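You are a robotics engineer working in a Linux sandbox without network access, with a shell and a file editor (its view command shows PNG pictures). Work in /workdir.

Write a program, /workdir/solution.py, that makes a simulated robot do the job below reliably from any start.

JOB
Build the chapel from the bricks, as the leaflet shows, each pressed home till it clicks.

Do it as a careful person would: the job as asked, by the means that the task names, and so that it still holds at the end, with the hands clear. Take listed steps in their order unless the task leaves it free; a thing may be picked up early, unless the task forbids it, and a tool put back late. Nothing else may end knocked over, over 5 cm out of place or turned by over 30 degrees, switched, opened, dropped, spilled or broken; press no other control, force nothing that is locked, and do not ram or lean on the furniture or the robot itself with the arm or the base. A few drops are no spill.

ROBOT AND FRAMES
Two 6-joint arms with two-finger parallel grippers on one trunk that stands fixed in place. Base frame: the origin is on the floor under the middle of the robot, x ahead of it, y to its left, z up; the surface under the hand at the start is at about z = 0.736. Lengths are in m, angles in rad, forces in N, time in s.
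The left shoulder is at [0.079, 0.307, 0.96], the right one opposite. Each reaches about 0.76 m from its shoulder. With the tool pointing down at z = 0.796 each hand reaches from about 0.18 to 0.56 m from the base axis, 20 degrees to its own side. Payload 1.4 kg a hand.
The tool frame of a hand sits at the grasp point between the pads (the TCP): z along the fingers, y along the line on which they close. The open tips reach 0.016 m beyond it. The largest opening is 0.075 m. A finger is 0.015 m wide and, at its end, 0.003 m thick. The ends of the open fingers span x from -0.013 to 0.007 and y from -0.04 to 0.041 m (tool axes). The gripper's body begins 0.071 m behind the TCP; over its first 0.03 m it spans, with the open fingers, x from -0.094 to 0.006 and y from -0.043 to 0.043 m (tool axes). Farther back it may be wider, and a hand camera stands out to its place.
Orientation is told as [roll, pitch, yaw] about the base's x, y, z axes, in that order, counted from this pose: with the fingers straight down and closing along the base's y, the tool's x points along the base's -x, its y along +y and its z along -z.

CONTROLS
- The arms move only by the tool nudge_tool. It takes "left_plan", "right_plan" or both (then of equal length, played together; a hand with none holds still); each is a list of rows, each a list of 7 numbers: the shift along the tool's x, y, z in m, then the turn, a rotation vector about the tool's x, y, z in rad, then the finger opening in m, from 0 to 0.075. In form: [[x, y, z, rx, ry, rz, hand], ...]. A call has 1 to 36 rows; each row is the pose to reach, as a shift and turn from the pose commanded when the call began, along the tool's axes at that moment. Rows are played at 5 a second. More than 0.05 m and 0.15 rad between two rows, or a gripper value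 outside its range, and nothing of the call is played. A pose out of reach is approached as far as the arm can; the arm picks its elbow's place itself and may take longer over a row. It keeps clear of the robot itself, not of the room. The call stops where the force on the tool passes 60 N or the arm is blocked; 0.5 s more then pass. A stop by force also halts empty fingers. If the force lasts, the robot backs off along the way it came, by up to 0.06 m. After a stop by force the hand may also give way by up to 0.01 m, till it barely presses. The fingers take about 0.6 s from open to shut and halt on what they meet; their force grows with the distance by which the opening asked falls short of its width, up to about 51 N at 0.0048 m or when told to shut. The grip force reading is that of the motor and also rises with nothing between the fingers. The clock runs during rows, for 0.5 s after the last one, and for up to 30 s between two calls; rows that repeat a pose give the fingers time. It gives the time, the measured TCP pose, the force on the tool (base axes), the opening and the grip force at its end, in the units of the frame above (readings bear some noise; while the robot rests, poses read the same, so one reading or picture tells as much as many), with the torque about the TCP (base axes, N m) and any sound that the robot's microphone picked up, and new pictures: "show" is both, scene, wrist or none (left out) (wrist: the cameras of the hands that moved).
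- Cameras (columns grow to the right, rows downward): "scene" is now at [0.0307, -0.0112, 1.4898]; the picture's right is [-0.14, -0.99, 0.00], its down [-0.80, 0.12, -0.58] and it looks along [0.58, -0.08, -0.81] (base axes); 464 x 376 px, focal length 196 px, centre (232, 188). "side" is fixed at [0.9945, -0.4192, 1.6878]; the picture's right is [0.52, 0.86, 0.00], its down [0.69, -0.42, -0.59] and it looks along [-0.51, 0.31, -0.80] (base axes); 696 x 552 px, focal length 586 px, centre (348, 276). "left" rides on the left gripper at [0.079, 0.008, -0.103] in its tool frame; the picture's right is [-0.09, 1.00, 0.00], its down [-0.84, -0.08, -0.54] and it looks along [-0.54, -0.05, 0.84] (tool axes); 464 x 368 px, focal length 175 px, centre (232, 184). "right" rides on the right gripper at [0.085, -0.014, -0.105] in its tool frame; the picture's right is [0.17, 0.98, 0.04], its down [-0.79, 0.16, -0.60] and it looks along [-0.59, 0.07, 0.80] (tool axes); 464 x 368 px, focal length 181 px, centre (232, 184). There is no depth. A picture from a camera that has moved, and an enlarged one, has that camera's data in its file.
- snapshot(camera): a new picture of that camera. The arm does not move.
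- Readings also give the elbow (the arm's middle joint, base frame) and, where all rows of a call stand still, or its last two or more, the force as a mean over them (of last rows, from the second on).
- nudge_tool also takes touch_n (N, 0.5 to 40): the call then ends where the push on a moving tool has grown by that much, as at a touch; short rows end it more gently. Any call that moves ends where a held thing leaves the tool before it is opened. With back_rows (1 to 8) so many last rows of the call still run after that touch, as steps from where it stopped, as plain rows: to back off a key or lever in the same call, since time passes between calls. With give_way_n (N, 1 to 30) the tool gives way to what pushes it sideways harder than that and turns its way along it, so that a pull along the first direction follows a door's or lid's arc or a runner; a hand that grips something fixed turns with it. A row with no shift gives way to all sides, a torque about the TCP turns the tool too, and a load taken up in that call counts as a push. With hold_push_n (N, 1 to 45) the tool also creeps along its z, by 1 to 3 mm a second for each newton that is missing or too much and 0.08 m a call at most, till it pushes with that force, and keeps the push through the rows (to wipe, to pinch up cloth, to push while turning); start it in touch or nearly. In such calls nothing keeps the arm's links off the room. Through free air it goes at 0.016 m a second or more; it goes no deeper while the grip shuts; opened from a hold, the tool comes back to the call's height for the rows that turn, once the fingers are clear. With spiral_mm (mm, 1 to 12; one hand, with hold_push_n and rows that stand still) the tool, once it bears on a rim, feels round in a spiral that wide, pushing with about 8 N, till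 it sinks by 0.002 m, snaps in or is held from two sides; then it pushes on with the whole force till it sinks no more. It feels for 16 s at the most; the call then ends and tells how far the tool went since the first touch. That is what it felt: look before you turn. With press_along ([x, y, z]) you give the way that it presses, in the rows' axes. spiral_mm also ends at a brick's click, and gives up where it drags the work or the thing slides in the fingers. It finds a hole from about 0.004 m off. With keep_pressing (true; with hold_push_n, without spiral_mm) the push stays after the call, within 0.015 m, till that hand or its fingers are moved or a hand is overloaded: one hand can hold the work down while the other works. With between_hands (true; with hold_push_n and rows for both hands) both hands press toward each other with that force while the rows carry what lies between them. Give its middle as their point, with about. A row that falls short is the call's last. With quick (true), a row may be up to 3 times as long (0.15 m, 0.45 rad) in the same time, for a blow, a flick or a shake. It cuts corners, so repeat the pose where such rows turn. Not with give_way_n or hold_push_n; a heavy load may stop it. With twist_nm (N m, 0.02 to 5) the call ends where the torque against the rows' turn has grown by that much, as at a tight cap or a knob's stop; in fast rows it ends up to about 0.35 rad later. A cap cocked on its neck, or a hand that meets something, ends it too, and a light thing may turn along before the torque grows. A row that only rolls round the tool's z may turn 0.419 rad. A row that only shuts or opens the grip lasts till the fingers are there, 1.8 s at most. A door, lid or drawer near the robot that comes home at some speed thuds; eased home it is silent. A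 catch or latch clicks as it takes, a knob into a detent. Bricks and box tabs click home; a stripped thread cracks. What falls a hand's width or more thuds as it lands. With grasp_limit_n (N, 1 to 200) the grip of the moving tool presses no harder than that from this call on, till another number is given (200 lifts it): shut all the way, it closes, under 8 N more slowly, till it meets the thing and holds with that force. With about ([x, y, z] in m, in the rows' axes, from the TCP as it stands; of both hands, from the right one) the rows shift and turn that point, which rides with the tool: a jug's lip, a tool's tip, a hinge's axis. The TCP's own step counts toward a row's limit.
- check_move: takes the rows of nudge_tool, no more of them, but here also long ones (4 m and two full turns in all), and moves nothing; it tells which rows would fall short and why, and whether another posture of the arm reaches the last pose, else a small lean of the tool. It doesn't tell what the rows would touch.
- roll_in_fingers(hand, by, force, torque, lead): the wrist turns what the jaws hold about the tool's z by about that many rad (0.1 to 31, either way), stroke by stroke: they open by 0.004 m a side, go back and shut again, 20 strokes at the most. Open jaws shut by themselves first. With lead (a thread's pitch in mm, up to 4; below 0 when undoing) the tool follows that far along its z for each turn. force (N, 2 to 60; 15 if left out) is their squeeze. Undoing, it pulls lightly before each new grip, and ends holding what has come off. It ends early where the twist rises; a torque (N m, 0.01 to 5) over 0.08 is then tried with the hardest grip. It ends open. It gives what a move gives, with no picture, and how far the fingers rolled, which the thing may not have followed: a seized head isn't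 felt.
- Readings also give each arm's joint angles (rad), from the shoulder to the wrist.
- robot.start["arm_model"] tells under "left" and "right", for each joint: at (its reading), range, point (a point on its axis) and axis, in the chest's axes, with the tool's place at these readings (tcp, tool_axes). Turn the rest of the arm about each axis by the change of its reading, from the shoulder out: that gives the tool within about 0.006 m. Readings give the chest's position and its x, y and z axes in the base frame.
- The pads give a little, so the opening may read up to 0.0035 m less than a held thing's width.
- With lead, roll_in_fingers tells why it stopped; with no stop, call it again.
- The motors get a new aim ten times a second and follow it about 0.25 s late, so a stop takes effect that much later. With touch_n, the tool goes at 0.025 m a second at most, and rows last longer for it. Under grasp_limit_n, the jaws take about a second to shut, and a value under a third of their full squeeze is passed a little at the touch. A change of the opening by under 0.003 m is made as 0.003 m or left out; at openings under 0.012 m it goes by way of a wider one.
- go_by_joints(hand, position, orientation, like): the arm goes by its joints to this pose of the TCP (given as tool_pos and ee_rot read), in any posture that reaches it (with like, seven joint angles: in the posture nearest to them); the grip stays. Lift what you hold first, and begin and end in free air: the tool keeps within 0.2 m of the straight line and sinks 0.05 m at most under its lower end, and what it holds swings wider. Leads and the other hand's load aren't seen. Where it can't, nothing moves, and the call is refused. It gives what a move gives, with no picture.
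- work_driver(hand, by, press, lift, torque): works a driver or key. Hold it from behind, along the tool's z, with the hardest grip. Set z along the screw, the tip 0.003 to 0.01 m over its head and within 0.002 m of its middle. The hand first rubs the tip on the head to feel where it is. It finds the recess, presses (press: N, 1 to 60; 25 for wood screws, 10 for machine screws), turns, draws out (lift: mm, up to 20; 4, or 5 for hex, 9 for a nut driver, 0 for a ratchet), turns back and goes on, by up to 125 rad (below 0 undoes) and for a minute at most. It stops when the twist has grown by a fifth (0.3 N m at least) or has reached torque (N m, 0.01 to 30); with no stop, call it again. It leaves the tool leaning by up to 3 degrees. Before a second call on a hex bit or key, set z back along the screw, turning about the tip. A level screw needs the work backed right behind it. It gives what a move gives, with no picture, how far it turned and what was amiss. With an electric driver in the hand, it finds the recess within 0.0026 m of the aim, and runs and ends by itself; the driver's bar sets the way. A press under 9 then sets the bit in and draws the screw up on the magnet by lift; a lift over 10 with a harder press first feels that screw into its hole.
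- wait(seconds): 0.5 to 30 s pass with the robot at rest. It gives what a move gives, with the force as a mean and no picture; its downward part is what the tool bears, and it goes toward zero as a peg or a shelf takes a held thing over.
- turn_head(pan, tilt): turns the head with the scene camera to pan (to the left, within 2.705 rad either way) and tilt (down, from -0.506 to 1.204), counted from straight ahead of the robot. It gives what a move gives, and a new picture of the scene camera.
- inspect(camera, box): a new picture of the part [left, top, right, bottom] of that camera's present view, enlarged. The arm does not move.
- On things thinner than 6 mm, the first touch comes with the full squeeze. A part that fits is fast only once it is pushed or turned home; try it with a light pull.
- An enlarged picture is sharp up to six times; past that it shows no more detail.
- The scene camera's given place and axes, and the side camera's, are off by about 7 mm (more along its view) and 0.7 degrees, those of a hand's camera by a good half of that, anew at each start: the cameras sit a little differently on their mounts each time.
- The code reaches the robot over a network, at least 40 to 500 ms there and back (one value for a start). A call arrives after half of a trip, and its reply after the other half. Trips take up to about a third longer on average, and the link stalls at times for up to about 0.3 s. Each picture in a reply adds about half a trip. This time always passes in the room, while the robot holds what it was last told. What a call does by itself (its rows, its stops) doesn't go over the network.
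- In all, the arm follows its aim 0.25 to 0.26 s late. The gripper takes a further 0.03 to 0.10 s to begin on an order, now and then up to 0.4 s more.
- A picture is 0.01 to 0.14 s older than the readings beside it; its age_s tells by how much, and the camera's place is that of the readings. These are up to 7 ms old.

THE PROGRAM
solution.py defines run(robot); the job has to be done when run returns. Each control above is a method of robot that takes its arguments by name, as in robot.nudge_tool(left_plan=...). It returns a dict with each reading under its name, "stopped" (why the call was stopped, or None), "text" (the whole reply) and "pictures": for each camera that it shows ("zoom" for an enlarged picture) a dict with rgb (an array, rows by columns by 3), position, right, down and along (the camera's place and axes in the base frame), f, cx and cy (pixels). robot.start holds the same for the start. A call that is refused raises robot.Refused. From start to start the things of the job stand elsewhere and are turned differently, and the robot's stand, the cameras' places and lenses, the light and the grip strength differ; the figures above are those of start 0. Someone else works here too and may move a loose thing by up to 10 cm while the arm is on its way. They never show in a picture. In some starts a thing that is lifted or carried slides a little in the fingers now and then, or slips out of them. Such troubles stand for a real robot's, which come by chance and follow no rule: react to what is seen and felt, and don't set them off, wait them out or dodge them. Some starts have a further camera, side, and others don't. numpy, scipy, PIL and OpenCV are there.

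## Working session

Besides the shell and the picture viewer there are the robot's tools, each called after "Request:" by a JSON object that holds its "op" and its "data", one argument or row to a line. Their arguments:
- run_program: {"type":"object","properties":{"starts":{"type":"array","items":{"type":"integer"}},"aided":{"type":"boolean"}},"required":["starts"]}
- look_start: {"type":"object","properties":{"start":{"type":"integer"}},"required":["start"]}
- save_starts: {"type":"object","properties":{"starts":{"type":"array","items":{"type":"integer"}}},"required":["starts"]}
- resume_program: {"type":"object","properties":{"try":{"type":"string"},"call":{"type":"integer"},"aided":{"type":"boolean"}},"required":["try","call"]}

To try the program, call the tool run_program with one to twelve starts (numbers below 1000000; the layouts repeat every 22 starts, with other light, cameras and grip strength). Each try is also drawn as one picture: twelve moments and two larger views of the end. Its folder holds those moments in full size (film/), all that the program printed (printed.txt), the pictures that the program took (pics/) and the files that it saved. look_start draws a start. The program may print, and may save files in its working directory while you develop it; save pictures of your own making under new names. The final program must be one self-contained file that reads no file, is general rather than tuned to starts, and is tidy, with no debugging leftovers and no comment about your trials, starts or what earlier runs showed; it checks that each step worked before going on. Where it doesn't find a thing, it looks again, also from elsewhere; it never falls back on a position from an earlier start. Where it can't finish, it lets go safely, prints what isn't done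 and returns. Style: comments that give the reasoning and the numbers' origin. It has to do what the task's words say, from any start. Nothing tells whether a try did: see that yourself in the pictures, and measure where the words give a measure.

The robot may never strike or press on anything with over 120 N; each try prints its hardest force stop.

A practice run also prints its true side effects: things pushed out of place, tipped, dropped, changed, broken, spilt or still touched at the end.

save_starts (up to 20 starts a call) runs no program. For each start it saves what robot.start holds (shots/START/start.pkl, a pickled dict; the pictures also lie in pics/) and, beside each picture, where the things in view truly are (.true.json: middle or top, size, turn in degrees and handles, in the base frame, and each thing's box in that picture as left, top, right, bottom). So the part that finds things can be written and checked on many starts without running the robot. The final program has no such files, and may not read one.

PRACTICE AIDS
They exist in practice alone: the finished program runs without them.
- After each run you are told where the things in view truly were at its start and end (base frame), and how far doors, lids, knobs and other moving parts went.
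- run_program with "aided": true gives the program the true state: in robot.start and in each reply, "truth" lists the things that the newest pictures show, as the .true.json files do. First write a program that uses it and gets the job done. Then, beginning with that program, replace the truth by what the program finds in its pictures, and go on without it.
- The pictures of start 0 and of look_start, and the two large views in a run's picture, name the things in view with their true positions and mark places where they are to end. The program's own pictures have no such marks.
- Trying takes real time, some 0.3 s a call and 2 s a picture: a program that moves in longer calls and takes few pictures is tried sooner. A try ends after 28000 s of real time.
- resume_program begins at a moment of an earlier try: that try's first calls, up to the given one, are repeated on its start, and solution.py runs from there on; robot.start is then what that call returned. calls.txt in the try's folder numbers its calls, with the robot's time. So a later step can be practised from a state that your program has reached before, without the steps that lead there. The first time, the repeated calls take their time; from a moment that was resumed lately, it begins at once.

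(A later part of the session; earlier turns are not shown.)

View /workdir/tmp/last_044.png

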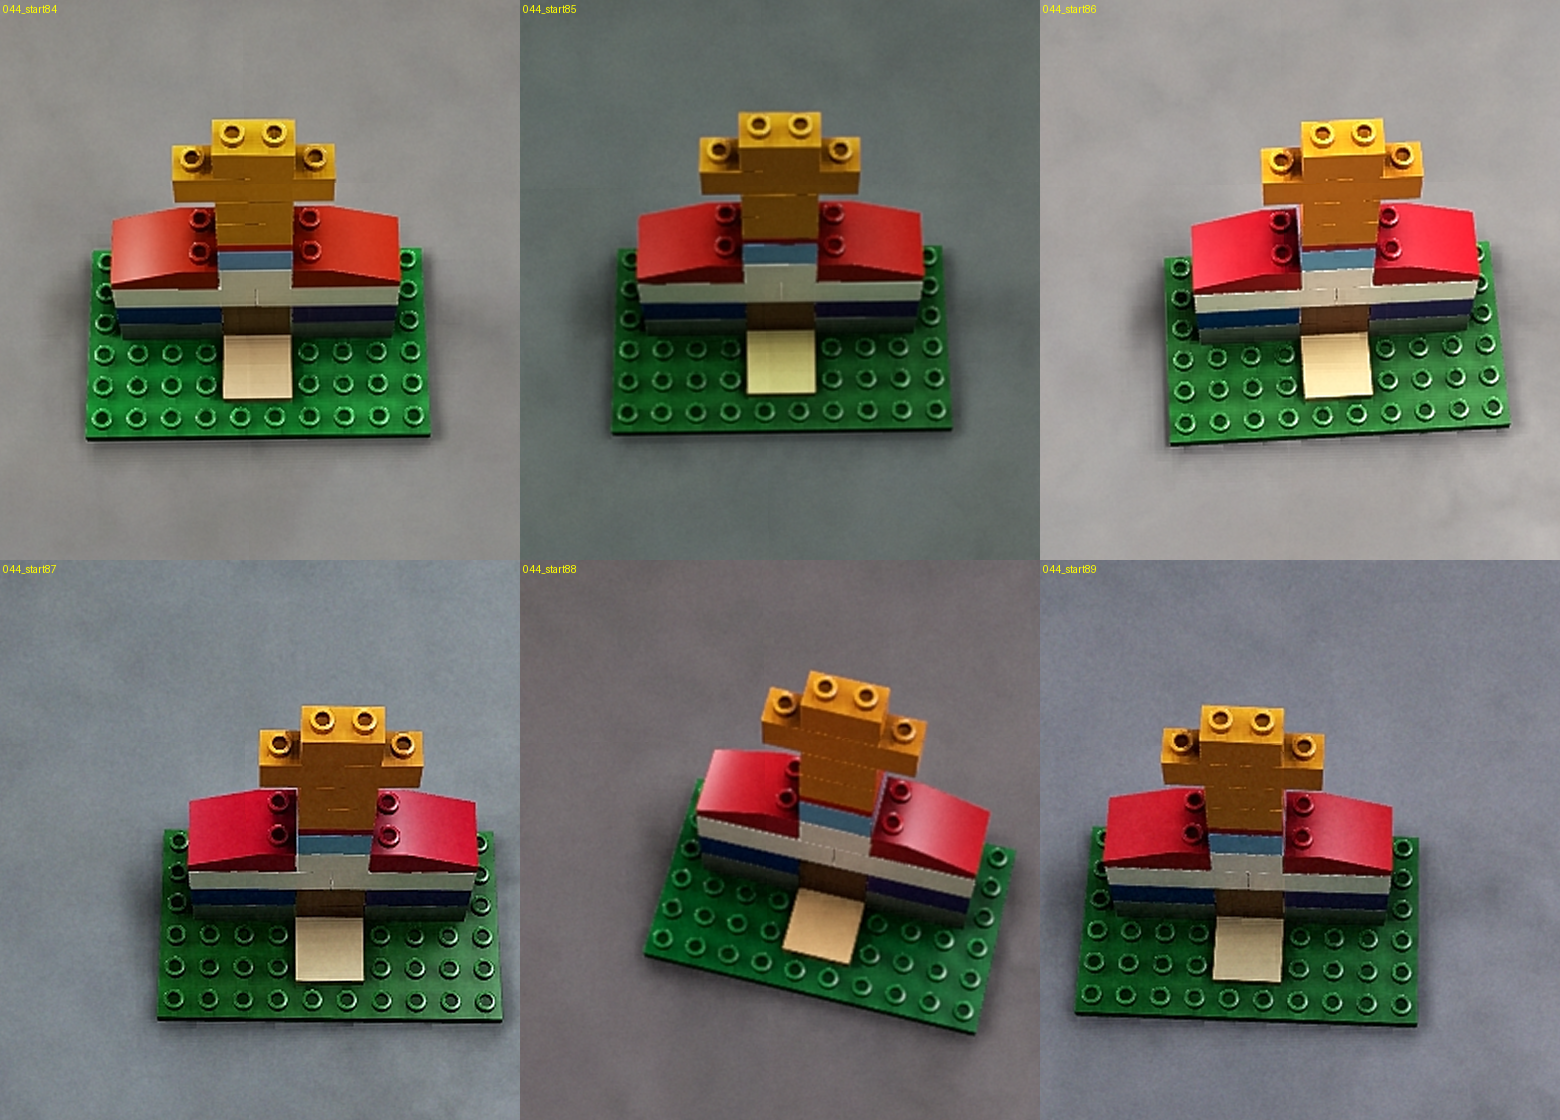

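Request:
{"op": "run_program", "data": {
  "starts": [90,91,92,93,94,95]
}}

```text
start 90: the program ran to its end; ended at 1529 s after 977 calls; force stops 0; side effects: none; picture: runs/045_start90/film.png
truly, at the start (base frame, m): green base plate middle [0.422, 0.015, 0.751], turned 93.0 degrees; beige two-by-two building tile middle [0.564, 0.038, 0.749], turned 155.0 degrees; brown two-by-two brick middle [0.277, -0.092, 0.758], turned -11.0 degrees; grey two-by-three brick middle [0.365, 0.496, 0.758], turned 149.0 degrees; grey two-by-three brick middle [0.455, 0.299, 0.758], turned -98.0 degrees; blue two-by-three brick middle [0.449, -0.345, 0.758], turned -74.0 degrees; brown two-by-two brick middle [0.585, 0.241, 0.758], turned 98.0 degrees; purple two-by-three brick middle [0.605, -0.029, 0.758], turned -139.0 degrees; white two-by-four brick middle [0.374, -0.386, 0.758], turned -137.0 degrees; white two-by-four brick middle [0.515, -0.149, 0.758], turned -159.0 degrees; red two-by-three sloped brick middle [0.453, 0.447, 0.758], turned -108.0 degrees; white two-by-two brick middle [0.618, 0.079, 0.758], turned -164.0 degrees; red two-by-three sloped brick middle [0.542, -0.312, 0.758], turned -173.0 degrees; light blue two-by-two brick middle [0.543, 0.094, 0.758], turned -66.0 degrees; red two-by-two building plate middle [0.285, -0.153, 0.751], turned 72.0 degrees; yellow one-by-two brick middle [0.309, -0.251, 0.758], turned -97.0 degrees
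truly, at the end (base frame, m): green base plate middle [0.324, 0.016, 0.751], turned 87.0 degrees; beige two-by-two building tile middle [0.308, 0.017, 0.756], turned 87.0 degrees; brown two-by-two brick middle [0.34, 0.016, 0.764], turned -3.0 degrees; grey two-by-three brick middle [0.338, -0.024, 0.764], turned 87.0 degrees; grey two-by-three brick middle [0.342, 0.056, 0.764], turned 87.0 degrees; blue two-by-three brick middle [0.342, 0.056, 0.783], turned 87.0 degrees; brown two-by-two brick middle [0.34, 0.016, 0.783], turned -3.0 degrees; purple two-by-three brick middle [0.338, -0.024, 0.783], turned -93.0 degrees; white two-by-four brick middle [0.339, -0.016, 0.802], turned -93.0 degrees; white two-by-four brick middle [0.342, 0.048, 0.802], turned -93.0 degrees; red two-by-three sloped brick middle [0.339, -0.024, 0.822], turned -93.0 degrees; white two-by-two brick middle [0.341, 0.016, 0.822], turned 87.0 degrees; red two-by-three sloped brick middle [0.343, 0.056, 0.822], turned 87.0 degrees; light blue two-by-two brick middle [0.341, 0.016, 0.841], turned -93.0 degrees; red two-by-two building plate middle [0.341, 0.016, 0.854], turned 87.0 degrees; yellow one-by-two brick middle [0.334, 0.016, 0.924], turned -93.0 degrees
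The chapel is built.

start 91: the program ran to its end; ended at 1447 s after 866 calls; force stops 0; side effects: none; picture: runs/045_start91/film.png
truly, at the start (base frame, m): green base plate middle [0.504, -0.147, 0.737], turned 100.0 degrees; beige two-by-two building tile middle [0.352, -0.275, 0.735], turned 59.0 degrees; brown two-by-two brick middle [0.285, 0.169, 0.744], turned 37.0 degrees; grey two-by-three brick middle [0.593, -0.059, 0.744], turned 62.0 degrees; grey two-by-three brick middle [0.434, 0.135, 0.744], turned -106.0 degrees; blue two-by-three brick middle [0.709, 0.135, 0.744], turned -179.0 degrees; brown two-by-two brick middle [0.448, 0.405, 0.744], turned -31.0 degrees; purple two-by-three brick middle [0.432, -0.329, 0.744], turned -154.0 degrees; white two-by-four brick middle [0.571, -0.457, 0.744], turned -67.0 degrees; white two-by-four brick middle [0.602, 0.208, 0.744], turned -74.0 degrees; red two-by-three sloped brick middle [0.376, -0.065, 0.744], turned -166.0 degrees; white two-by-two brick middle [0.467, 0.082, 0.744], turned 117.0 degrees; red two-by-three sloped brick middle [0.319, -0.148, 0.744], turned 38.0 degrees; light blue two-by-two brick middle [0.493, -0.461, 0.744], turned -175.0 degrees; red two-by-two building plate middle [0.606, -0.166, 0.737], turned -85.0 degrees; yellow one-by-two brick middle [0.711, 0.224, 0.744], turned 90.0 degrees
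truly, at the end (base frame, m): green base plate middle [0.349, 0.002, 0.737], turned 90.0 degrees; beige two-by-two building tile middle [0.333, 0.002, 0.741], turned -180.0 degrees; brown two-by-two brick middle [0.365, 0.002, 0.75], turned 0.0 degrees; grey two-by-three brick middle [0.366, -0.038, 0.75], turned 90.0 degrees; grey two-by-three brick middle [0.365, 0.042, 0.75], turned -90.0 degrees; blue two-by-three brick middle [0.365, 0.042, 0.769], turned 90.0 degrees; brown two-by-two brick middle [0.365, 0.002, 0.769], turned -180.0 degrees; purple two-by-three brick middle [0.366, -0.038, 0.769], turned -90.0 degrees; white two-by-four brick middle [0.366, -0.03, 0.788], turned 90.0 degrees; white two-by-four brick middle [0.365, 0.034, 0.788], turned -90.0 degrees; red two-by-three sloped brick middle [0.366, -0.038, 0.808], turned -90.0 degrees; white two-by-two brick middle [0.365, 0.002, 0.808], turned 90.0 degrees; red two-by-three sloped brick middle [0.365, 0.042, 0.808], turned 90.0 degrees; light blue two-by-two brick middle [0.365, 0.002, 0.827], turned -90.0 degrees; red two-by-two building plate middle [0.365, 0.002, 0.84], turned 0.0 degrees; yellow one-by-two brick middle [0.358, 0.001, 0.91], turned -90.0 degrees
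The chapel is built.

start 92: the program ran to its end; ended at 1584 s after 892 calls; force stops 0; side effects: none; picture: runs/045_start92/film.png
truly, at the start (base frame, m): green base plate middle [0.375, 0.171, 0.74], turned 162.0 degrees; beige two-by-two building tile middle [0.684, -0.258, 0.738], turned -47.0 degrees; brown two-by-two brick middle [0.656, -0.099, 0.746], turned -94.0 degrees; grey two-by-three brick middle [0.499, 0.221, 0.746], turned 122.0 degrees; grey two-by-three brick middle [0.587, 0.264, 0.746], turned 76.0 degrees; blue two-by-three brick middle [0.693, 0.511, 0.746], turned -81.0 degrees; brown two-by-two brick middle [0.58, 0.019, 0.746], turned -48.0 degrees; purple two-by-three brick middle [0.685, 0.408, 0.746], turned 63.0 degrees; white two-by-four brick middle [0.515, 0.102, 0.746], turned -150.0 degrees; white two-by-four brick middle [0.513, -0.099, 0.746], turned 118.0 degrees; red two-by-three sloped brick middle [0.623, 0.185, 0.746], turned -11.0 degrees; white two-by-two brick middle [0.418, 0.269, 0.746], turned -155.0 degrees; red two-by-three sloped brick middle [0.237, -0.105, 0.746], turned 40.0 degrees; light blue two-by-two brick middle [0.503, 0.003, 0.746], turned 79.0 degrees; red two-by-two building plate middle [0.577, 0.138, 0.74], turned 88.0 degrees; yellow one-by-two brick middle [0.412, -0.065, 0.746], turned -106.0 degrees
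truly, at the end (base frame, m): green base plate middle [0.345, 0.022, 0.74], turned 90.0 degrees; beige two-by-two building tile middle [0.329, 0.022, 0.744], turned 0.0 degrees; brown two-by-two brick middle [0.361, 0.022, 0.772], turned 0.0 degrees; grey two-by-three brick middle [0.361, 0.062, 0.753], turned 90.0 degrees; grey two-by-three brick middle [0.361, -0.018, 0.753], turned -90.0 degrees; blue two-by-three brick middle [0.361, 0.062, 0.772], turned 90.0 degrees; brown two-by-two brick middle [0.361, 0.022, 0.753], turned -90.0 degrees; purple two-by-three brick middle [0.361, -0.018, 0.772], turned -90.0 degrees; white two-by-four brick middle [0.361, 0.054, 0.791], turned 90.0 degrees; white two-by-four brick middle [0.361, -0.01, 0.791], turned -90.0 degrees; red two-by-three sloped brick middle [0.361, -0.018, 0.81], turned -90.0 degrees; white two-by-two brick middle [0.361, 0.022, 0.81], turned 90.0 degrees; red two-by-three sloped brick middle [0.361, 0.062, 0.81], turned 90.0 degrees; light blue two-by-two brick middle [0.361, 0.022, 0.83], turned 0.0 degrees; red two-by-two building plate middle [0.361, 0.022, 0.842], turned 0.0 degrees; yellow one-by-two brick middle [0.353, 0.021, 0.855], turned -90.0 degrees
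The chapel is built.

start 93: the program ran to its end; ended at 1368 s after 881 calls; force stops 0; side effects: none; picture: runs/045_start93/film.png
truly, at the start (base frame, m): green base plate middle [0.462, -0.058, 0.753], turned 164.0 degrees; beige two-by-two building tile middle [0.455, 0.034, 0.751], turned -145.0 degrees; brown two-by-two brick middle [0.341, -0.004, 0.759], turned -136.0 degrees; grey two-by-three brick middle [0.536, 0.115, 0.759], turned 81.0 degrees; grey two-by-three brick middle [0.369, 0.111, 0.759], turned 58.0 degrees; blue two-by-three brick middle [0.44, 0.32, 0.759], turned -65.0 degrees; brown two-by-two brick middle [0.679, -0.088, 0.759], turned -72.0 degrees; purple two-by-three brick middle [0.585, -0.125, 0.759], turned -157.0 degrees; white two-by-four brick middle [0.49, -0.451, 0.759], turned 180.0 degrees; white two-by-four brick middle [0.343, 0.396, 0.759], turned -169.0 degrees; red two-by-three sloped brick middle [0.344, -0.175, 0.759], turned -10.0 degrees; white two-by-two brick middle [0.683, -0.196, 0.759], turned -74.0 degrees; red two-by-three sloped brick middle [0.492, 0.189, 0.759], turned -165.0 degrees; light blue two-by-two brick middle [0.539, -0.202, 0.759], turned -153.0 degrees; red two-by-two building plate middle [0.453, -0.214, 0.753], turned 48.0 degrees; yellow one-by-two brick middle [0.711, 0.412, 0.759], turned 48.0 degrees
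truly, at the end (base frame, m): green base plate middle [0.35, -0.027, 0.753], turned 90.0 degrees; beige two-by-two building tile middle [0.334, -0.027, 0.757], turned -90.0 degrees; brown two-by-two brick middle [0.366, -0.027, 0.785], turned -90.0 degrees; grey two-by-three brick middle [0.366, -0.067, 0.766], turned 90.0 degrees; grey two-by-three brick middle [0.366, 0.013, 0.766], turned 90.0 degrees; blue two-by-three brick middle [0.366, 0.013, 0.785], turned -90.0 degrees; brown two-by-two brick middle [0.366, -0.027, 0.766], turned 0.0 degrees; purple two-by-three brick middle [0.366, -0.067, 0.785], turned -90.0 degrees; white two-by-four brick middle [0.366, -0.059, 0.804], turned -90.0 degrees; white two-by-four brick middle [0.366, 0.005, 0.804], turned 90.0 degrees; red two-by-three sloped brick middle [0.366, 0.013, 0.823], turned 90.0 degrees; white two-by-two brick middle [0.366, -0.027, 0.823], turned -90.0 degrees; red two-by-three sloped brick middle [0.366, -0.067, 0.823], turned -90.0 degrees; light blue two-by-two brick middle [0.366, -0.027, 0.842], turned 180.0 degrees; red two-by-two building plate middle [0.366, -0.027, 0.855], turned 0.0 degrees; yellow one-by-two brick middle [0.358, -0.028, 0.926], turned -91.0 degrees
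Looking again: the yellow 1x4 brick is not where it was seen
The chapel is built.

start 94: the program ran to its end; ended at 1593 s after 982 calls; force stops 0; side effects: none; picture: runs/045_start94/film.png
truly, at the start (base frame, m): green base plate middle [0.322, -0.058, 0.748], turned -136.0 degrees; beige two-by-two building tile middle [0.594, -0.147, 0.746], turned -73.0 degrees; brown two-by-two brick middle [0.544, -0.005, 0.755], turned 7.0 degrees; grey two-by-three brick middle [0.457, 0.044, 0.755], turned -41.0 degrees; grey two-by-three brick middle [0.484, -0.115, 0.755], turned 1.0 degrees; blue two-by-three brick middle [0.618, 0.398, 0.755], turned -115.0 degrees; brown two-by-two brick middle [0.582, 0.103, 0.755], turned -117.0 degrees; purple two-by-three brick middle [0.656, -0.321, 0.755], turned 70.0 degrees; white two-by-four brick middle [0.343, 0.176, 0.755], turned -12.0 degrees; white two-by-four brick middle [0.455, -0.362, 0.755], turned 41.0 degrees; red two-by-three sloped brick middle [0.421, -0.164, 0.755], turned -37.0 degrees; white two-by-two brick middle [0.542, 0.286, 0.755], turned 90.0 degrees; red two-by-three sloped brick middle [0.215, 0.391, 0.755], turned 178.0 degrees; light blue two-by-two brick middle [0.499, -0.047, 0.755], turned 99.0 degrees; red two-by-two building plate middle [0.522, -0.19, 0.748], turned 71.0 degrees; yellow one-by-two brick middle [0.487, 0.197, 0.755], turned 66.0 degrees
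truly, at the end (base frame, m): green base plate middle [0.368, 0.0, 0.748], turned -91.0 degrees; beige two-by-two building tile middle [0.352, 0.0, 0.753], turned -1.0 degrees; brown two-by-two brick middle [0.384, 0.0, 0.761], turned -91.0 degrees; grey two-by-three brick middle [0.385, 0.04, 0.761], turned -91.0 degrees; grey two-by-three brick middle [0.383, -0.04, 0.761], turned 89.0 degrees; blue two-by-three brick middle [0.385, 0.04, 0.78], turned 89.0 degrees; brown two-by-two brick middle [0.384, 0.0, 0.78], turned 179.0 degrees; purple two-by-three brick middle [0.383, -0.04, 0.78], turned 89.0 degrees; white two-by-four brick middle [0.384, 0.032, 0.8], turned -91.0 degrees; white two-by-four brick middle [0.383, -0.032, 0.8], turned 89.0 degrees; red two-by-three sloped brick middle [0.385, 0.04, 0.819], turned 89.0 degrees; white two-by-two brick middle [0.384, 0.0, 0.819], turned 89.0 degrees; red two-by-three sloped brick middle [0.383, -0.04, 0.819], turned -91.0 degrees; light blue two-by-two brick middle [0.384, 0.0, 0.838], turned 179.0 degrees; red two-by-two building plate middle [0.384, 0.0, 0.851], turned 179.0 degrees; yellow one-by-two brick middle [0.376, 0.0, 0.883], turned -92.0 degrees
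Looking again: the brown 2x2 brick is not where it was seen
The chapel is built.

start 95: the program ran to its end; ended at 1691 s after 979 calls; force stops 0; side effects: none; picture: runs/045_start95/film.png
truly, at the start (base frame, m): green base plate middle [0.498, 0.095, 0.754], turned 74.0 degrees; beige two-by-two building tile middle [0.607, 0.054, 0.752], turned 153.0 degrees; brown two-by-two brick middle [0.304, 0.082, 0.761], turned 84.0 degrees; grey two-by-three brick middle [0.283, -0.264, 0.761], turned -45.0 degrees; grey two-by-three brick middle [0.575, -0.072, 0.761], turned 58.0 degrees; blue two-by-three brick middle [0.574, -0.168, 0.761], turned 22.0 degrees; brown two-by-two brick middle [0.62, 0.343, 0.761], turned -22.0 degrees; purple two-by-three brick middle [0.25, 0.469, 0.761], turned 156.0 degrees; white two-by-four brick middle [0.368, 0.494, 0.761], turned -111.0 degrees; white two-by-four brick middle [0.707, 0.304, 0.761], turned -154.0 degrees; red two-by-three sloped brick middle [0.501, 0.249, 0.761], turned 59.0 degrees; white two-by-two brick middle [0.563, 0.418, 0.761], turned 45.0 degrees; red two-by-three sloped brick middle [0.582, -0.267, 0.761], turned 98.0 degrees; light blue two-by-two brick middle [0.467, -0.116, 0.761], turned 148.0 degrees; red two-by-two building plate middle [0.44, -0.053, 0.754], turned 55.0 degrees; yellow one-by-two brick middle [0.384, 0.164, 0.761], turned 113.0 degrees
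truly, at the end (base frame, m): green base plate middle [0.34, -0.046, 0.754], turned 87.0 degrees; beige two-by-two building tile middle [0.324, -0.046, 0.759], turned 87.0 degrees; brown two-by-two brick middle [0.356, -0.047, 0.767], turned 87.0 degrees; grey two-by-three brick middle [0.358, -0.007, 0.767], turned -93.0 degrees; grey two-by-three brick middle [0.354, -0.087, 0.767], turned 87.0 degrees; blue two-by-three brick middle [0.358, -0.007, 0.786], turned 87.0 degrees; brown two-by-two brick middle [0.356, -0.047, 0.786], turned -93.0 degrees; purple two-by-three brick middle [0.354, -0.087, 0.786], turned 87.0 degrees; white two-by-four brick middle [0.355, -0.079, 0.806], turned 87.0 degrees; white two-by-four brick middle [0.358, -0.015, 0.806], turned 87.0 degrees; red two-by-three sloped brick middle [0.354, -0.087, 0.825], turned -93.0 degrees; white two-by-two brick middle [0.356, -0.047, 0.825], turned -93.0 degrees; red two-by-three sloped brick middle [0.358, -0.007, 0.825], turned 87.0 degrees; light blue two-by-two brick middle [0.356, -0.047, 0.844], turned 87.0 degrees; red two-by-two building plate middle [0.356, -0.047, 0.857], turned -3.0 degrees; yellow one-by-two brick middle [0.348, -0.047, 0.889], turned 87.0 degrees
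Looking again: the green base plate slipped out of the left hand
Looking again: the grey 2x3 brick slipped out of the right hand
The chapel is built.
```

```bash
cd /workdir && python3 dev/last.py 045; head -5 runs/045_start95/calls.txt | cut -c1-300; for r in runs/04[45]_start*; do echo $r $(grep -ci thud $r/calls.txt) $(grep -ci click $r/calls.txt) $(grep -ci pop $r/calls.txt); done; md5sum solution.py
```

```text
1 1.9 s go_by_joints
2 3.4 s go_by_joints
3 4.8 s turn_head
4 5.1 s inspect
5 5.4 s inspect
runs/044_start84 0 0 0
runs/044_start85 0 0 0
runs/044_start86 0 0 0
runs/044_start87 0 0 0
runs/044_start88 0 0 0
runs/044_start89 0 0 0
runs/045_start90 0 0 0
runs/045_start91 0 0 0
runs/045_start92 0 0 0
runs/045_start93 0 0 0
runs/045_start94 0 0 0
runs/045_start95 0 0 0
66ca3d784dc5b426051bb75cda54aeb0  solution.py
```

View /workdir/tmp/last_045.png

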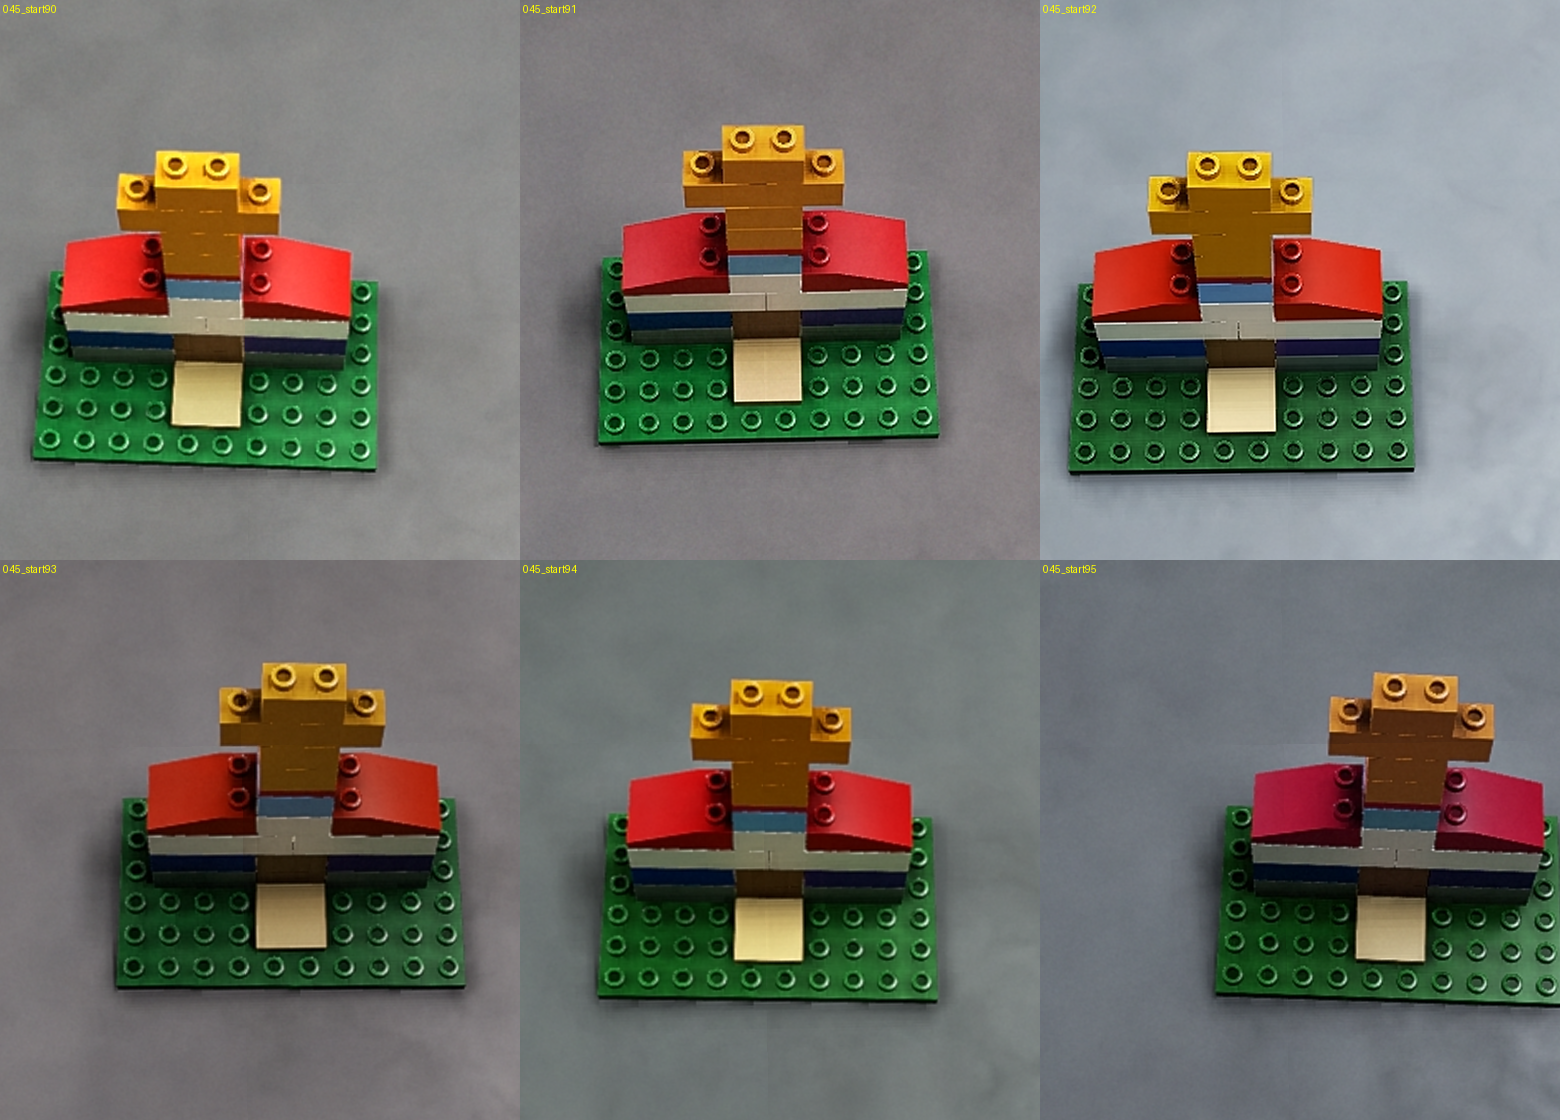

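```bash
cd /workdir && grep -n -i "leaflet" solution.py; grep -n "print(\|open(\|import " solution.py; tail -130 solution.py; ls tmp | grep -i leaf
```

```text
1:"""Builds the leaflet's chapel from the bricks on the table.
245:# ---------------------------------------------------------------- the chapel, from the leaflet
255:# The leaflet's order. Within one of its pictures the middle piece goes first, so that no piece
267:SPARES = ((B24, 'red'), (B22, 'grey'))   # on the table, but not in the leaflet
871:    def leaflet(self, known):
872:        """The leaflet as a list of one box, or of none. It is the big thing at the table's far side."""
1529:        self.leaflet = []      # as a box, if one is seen
1545:        return Boxes(boxes + self.leaflet + [TABLE_BOX])
1573:        boxes = Boxes(higher + [box_of(other.shape, other.frame) for other in self.loose] + self.leaflet + [TABLE_BOX])
1666:                       + self.leaflet)
2388:        room.outline, room.leaflet = overview.outline, overview.leaflet(known)
11:from collections import namedtuple
12:from contextlib import contextmanager, suppress
13:from copy import copy
14:from itertools import islice, product
16:import cv2
17:import numpy as np
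18:from scipy.optimize import linear_sum_assignment
19:from scipy.spatial import ConvexHull
20:from scipy.spatial.transform import Rotation
469:def footprint(shape, frame):
933:        found, taken, covered = [], [footprint(*part) for part in known], self.covered(known)
935:            ground = footprint(sighting.shape, sighting.frame)
1713:                if off_plate(site, np.pad(footprint(piece.shape, piece.frame), ((0, 0), (0, 1)))).min() < margin]
1735:            inside = min(cv2.pointPolygonTest(self.outline, tuple(corner), True) for corner in footprint(BASE, site))
2090:            nudged = footprint(self.shape, pose(np.multiply(way, 0.002)))
2091:            if any(overlap(nudged, footprint(*part)) > 1e-5 for part in self.beside):
2281:        strayed = norm(footprint(BASE, site) - footprint(BASE, plate.frame)).max()
2591:                print(f'Looking again: {trouble}')
2609:        print('Not done:', ', '.join(f'{colour} {shape.name}' for shape, colour, _ in CHAPEL[self.room.built:])
2616:        print('The chapel is built.')
                taken = hand.piece and fitting.offset is not None and fitting.offset[2, 3] < 0.02 and fitting.comes_along()
            if not taken:
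                room.clicks_due = max(room.clicks_due - 1, 0)
                raise
        room.loose.remove(piece)
        room.built += 1
        fitting.let_go()

    def make_firm(self):
        """Presses on the newest piece once more if no later one will, and on all in reach while a click is due.

        A piece that has popped loose looks no different, and need not be the one that was being pressed.
        """
        room = self.room
        for age, (shape, colour, slot) in enumerate(reversed(CHAPEL[:room.built])):
            if room.clicks_due or age == 0 and (room.built == len(CHAPEL) or shape in (TILE, SLOPE)):
                piece = Piece(shape, colour, room.plate.frame @ slot, slot)
                for hand, grasp in room.ways_to_press(piece, newest=age == 0)[:1]:
                    self.only(hand).press_on_top(piece, grasp)
        self.firm, room.clicks_due = room.built, 0

    def next_move(self):
        room = self.room
        missing = [sort for sort in self.missing() if sort not in SPARES]
        if missing and not self.searched:
            return self.recover(list(dict.fromkeys(missing)))
        if len(missing) > self.unseen:   # it may lie just where the next piece is to go
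            raise Impasse('a piece has gone missing')
        self.unseen = len(missing)
        if self.site is None:
            self.site = room.choose_site()
            if self.site is None:
                raise Impasse('there is no room to build within reach')
            self.settled = self.site is room.plate.frame
        site, queue = room.plate.frame if self.settled else self.site, room.queue()
        blocking = [piece for piece in queue
                    if piece and (piece.perched or not self.settled and piece in room.in_the_way(site))]
        if self.fetch(blocking, site):
            return None
        if not self.settled:
            if room.in_the_way(site, 0.004):
                raise Impasse('there is no room for the base plate')
            return self.move_plate()
        if self.firm < room.built:
            return self.make_firm()
        # Pieces that lie awkwardly are fetched first, while the chapel is still low and no obstacle.
        awkward = [piece for piece in queue if piece and not room.is_handy(piece, site)]
        if self.fetch(awkward, site):
            return None
        if queue[0] is None:
            raise Impasse(f'no {CHAPEL[room.built].colour} {CHAPEL[room.built].shape.name} is in sight')
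        if queue[0] in awkward:
            self.settled = False
            raise Impasse(f'the {queue[0].name} is out of reach')
        return self.add_piece(queue[0])

    def lift_hands(self):
        for hand in self.hands:
            if not hand.is_parked():
                hand.rise()

    def look_again(self):
        """Lifts the hands clear, surveys the table and puts down what they hold."""
        self.lift_hands()
        self.survey()
        self.settled = self.settled and self.room.suits(self.room.plate.frame)
        if not self.settled:
            self.site = None
        elif norm(self.site[:3, 3] - self.room.plate.frame[:3, 3]) > 0.03:
            self.site = self.room.plate.frame
        for hand in self.hands:
            if hand.piece:
                frame = self.room.spot_for(hand)
                if frame is None:
                    raise Impasse(f'there is no room to set down the {hand.piece.name}')
                self.only(hand).set_down(frame, just_surveyed=True)
                self.survey()

    def forgive(self):
        self.misread = []
        for hand in self.hands:
            hand.failed = []

    def build(self):
        """Works till the head sees the whole chapel, or till it has long got no further."""
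        for hand in self.hands:
            with suppress(self.robot.Refused):   # the survey then parks it by rows
                hand.jump(hand.joints_for(hand.home))
        record, patience, unsure = 0, PATIENCE, True
        while patience > 0:
            try:
                if unsure or self.firm == len(CHAPEL):
                    self.look_again()
                    unsure = False
                if self.firm == len(CHAPEL):
                    return True
                if self.oriented:
                    self.next_move()
                else:
                    self.get_bearings()
                patience -= 1
            except self.setbacks as trouble:
                print(f'Looking again: {trouble}')
                patience, unsure = patience - 5, True
                if isinstance(trouble, Impasse):
                    patience -= 10
                    self.forgive()
            if self.room.built > record:
                record, patience = self.room.built, PATIENCE
                self.forgive()
        return False

    def give_up(self):
        """Sets down what the hands hold and takes them away."""
        for hand in self.hands:
            with suppress(*self.setbacks):
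                if hand.piece:
                    hand.let_down()
            with suppress(*self.setbacks):
                hand.park()
        print('Not done:', ', '.join(f'{colour} {shape.name}' for shape, colour, _ in CHAPEL[self.room.built:])
              or 'the last look at the chapel')


def run(robot):
    builder = Builder(robot)
    if builder.build():
        print('The chapel is built.')
    else:
        builder.give_up()
```

```bash
cd /workdir && grep -n "clicks_due" src/*.py; sed -n 245,270p solution.py; grep -n "^class \|^def " solution.py | sed -n '30,200p' | tail -32
```

```text
src/d_arm.py:106:        self.room.clicks_due = max(self.room.clicks_due + heard.count('pop') - heard.count('click'), 0)
src/e_room.py:258:        self.clicks_due = 0    # how many pieces on their studs have yet to click
src/f_hand.py:275:            log('  top', force, self.reply[self.name + '_wrist_force'], self.room.clicks_due, apply(inverse(piece.frame) @ self.tool, TIP) * 1000); shot(self.look(apply(self.tool, TIP), .05), 'top')  #D
src/f_hand.py:276:            if not self.room.clicks_due or self.aim is None:
src/g_fit.py:107:        self.room.clicks_due = max(self.room.clicks_due, 1)   # any click so far was another piece's
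src/g_fit.py:137:        if not self.room.clicks_due and self.may_have_entered() and sunk < 0.0012:   # the click makes up for the distance
src/g_fit.py:148:            self.room.clicks_due = max(self.room.clicks_due, int(not self.is_home()))
src/g_fit.py:149:            log('  press', force, six(self.offset, 2), self.position() * 1000, self.position_if_entered()[2] * 1000, self.note, hand.reply[hand.name + '_wrist_force'], self.room.clicks_due, 'SLID' * int(self.slid))  #D
src/g_fit.py:150:            trace(kind='press', step=self.room.built, arm=hand.name, force=force, offset=self.offset, slant=self.slant, due=self.room.clicks_due, p=self.position(), e=self.position_if_entered())  #D
src/g_fit.py:151:            if not self.room.clicks_due or stopped or force > PRESSES[0] and not self.has_entered():
src/g_fit.py:160:        if self.is_home() and (not self.room.clicks_due or self.rests and not self.slid):
src/g_fit.py:176:            if self.room.clicks_due:   # neither seen nor heard: the chapel has been moved away
src/g_fit.py:207:            trace(kind='peck', step=self.room.built, arm=hand.name, n=attempt, moving=moving, offset=self.offset, slant=self.slant, toward=self.toward, place=self.place, p=self.position(), e=self.position_if_entered(), due=self.room.clicks_due)  #D
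src/h_build.py:116:            room.built, room.clicks_due = room.built + 1, 1
src/h_build.py:167:        room.clicks_due += 1
src/h_build.py:170:            if not room.clicks_due and not piece.shape.narrow:
src/h_build.py:179:                room.clicks_due = max(room.clicks_due - 1, 0)
src/h_build.py:192:            if room.clicks_due or age == 0 and (room.built == len(CHAPEL) or shape in (TILE, SLOPE)):
src/h_build.py:198:        log('BUILT', room.built, colour, shape.name, 't', max(hand.reply['t'] for hand in self.hands), 'due', room.clicks_due)  #D
src/h_build.py:199:        self.firm, room.clicks_due = room.built, 0
# ---------------------------------------------------------------- the chapel, from the leaflet

Step = namedtuple('Step', 'shape colour slot')


def step(shape, colour, x, y, level, yaw=0):
    """x and y in studs from the base plate's middle, to the right and to the back; level in bricks."""
    return Step(shape, colour, flat(x * PITCH, y * PITCH, THIN + level * BRICK, yaw))


# The leaflet's order. Within one of its pictures the middle piece goes first, so that no piece
# has to be fitted between two others.
CHAPEL = (
    step(TILE, 'beige', 0, -1, 0), step(B22, 'brown', 0, 1, 0),
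    step(B23, 'grey', -2.5, 1, 0), step(B23, 'grey', 2.5, 1, 0),
    step(B22, 'brown', 0, 1, 1), step(B23, 'blue', -2.5, 1, 1), step(B23, 'purple', 2.5, 1, 1),
    step(B24, 'white', -2, 1, 2), step(B24, 'white', 2, 1, 2),
    step(B22, 'white', 0, 1, 3), step(SLOPE, 'red', -2.5, 1, 3), step(SLOPE, 'red', 2.5, 1, 3, np.pi),
    step(B22, 'light blue', 0, 1, 4), step(PLATE, 'red', 0, 1, 5),
    step(B12, 'yellow', 0, 0.5, 16 / 3), step(B12, 'yellow', 0, 0.5, 19 / 3),
    step(B14, 'yellow', 0, 0.5, 22 / 3), step(B12, 'yellow', 0, 0.5, 25 / 3),
)
SPARES = ((B24, 'red'), (B22, 'grey'))   # on the table, but not in the leaflet


def chapel_parts(count):
1025:class Arm:
1288:class Boxes:
1302:def box_of(shape, frame, wider=0):
1306:def carried(frame, balls):
1310:def underside(shape):
1327:def hand_balls(arm, opening):
1333:def clearance(arm, joints, hand, boxes):
1344:def fits(arm, tool, opening, boxes, margin=0.006, spare=0.004):
1348:def find_route(arm, goal, hand, boxes):
1381:def hand_pose(tip, heading, lean=UPRIGHT, twist=0):
1387:def tip_overhang(lean):
1392:def grasps_of(shape, lean=UPRIGHT, crosswise=False):
1408:def toward_end(shape, grasp, end):
1414:def grip_height(shape, lean):
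1421:def fallen_grasps(shape, lean, turning=False):
1438:def chapel_grasps(built, lean):
1455:def facing(arm, grasp, spot, swing):
1463:def can_take(arm, frame, grasp, boxes):
1473:def can_build(arm, place, grasp):
1483:def same_places(step):
1488:def can_do(arm, step, site):
1494:class Piece:
1504:def named(sightings, stock):
1512:def strayed_piece(kind, colour, frame):
1523:class Room:
1750:def off_plate(site, points):
1757:class Mishap(Exception):
1761:class Impasse(Mishap):
1765:class Hand(Arm):
2066:class Fitting:
2325:class Builder:
2613:def run(robot):
```

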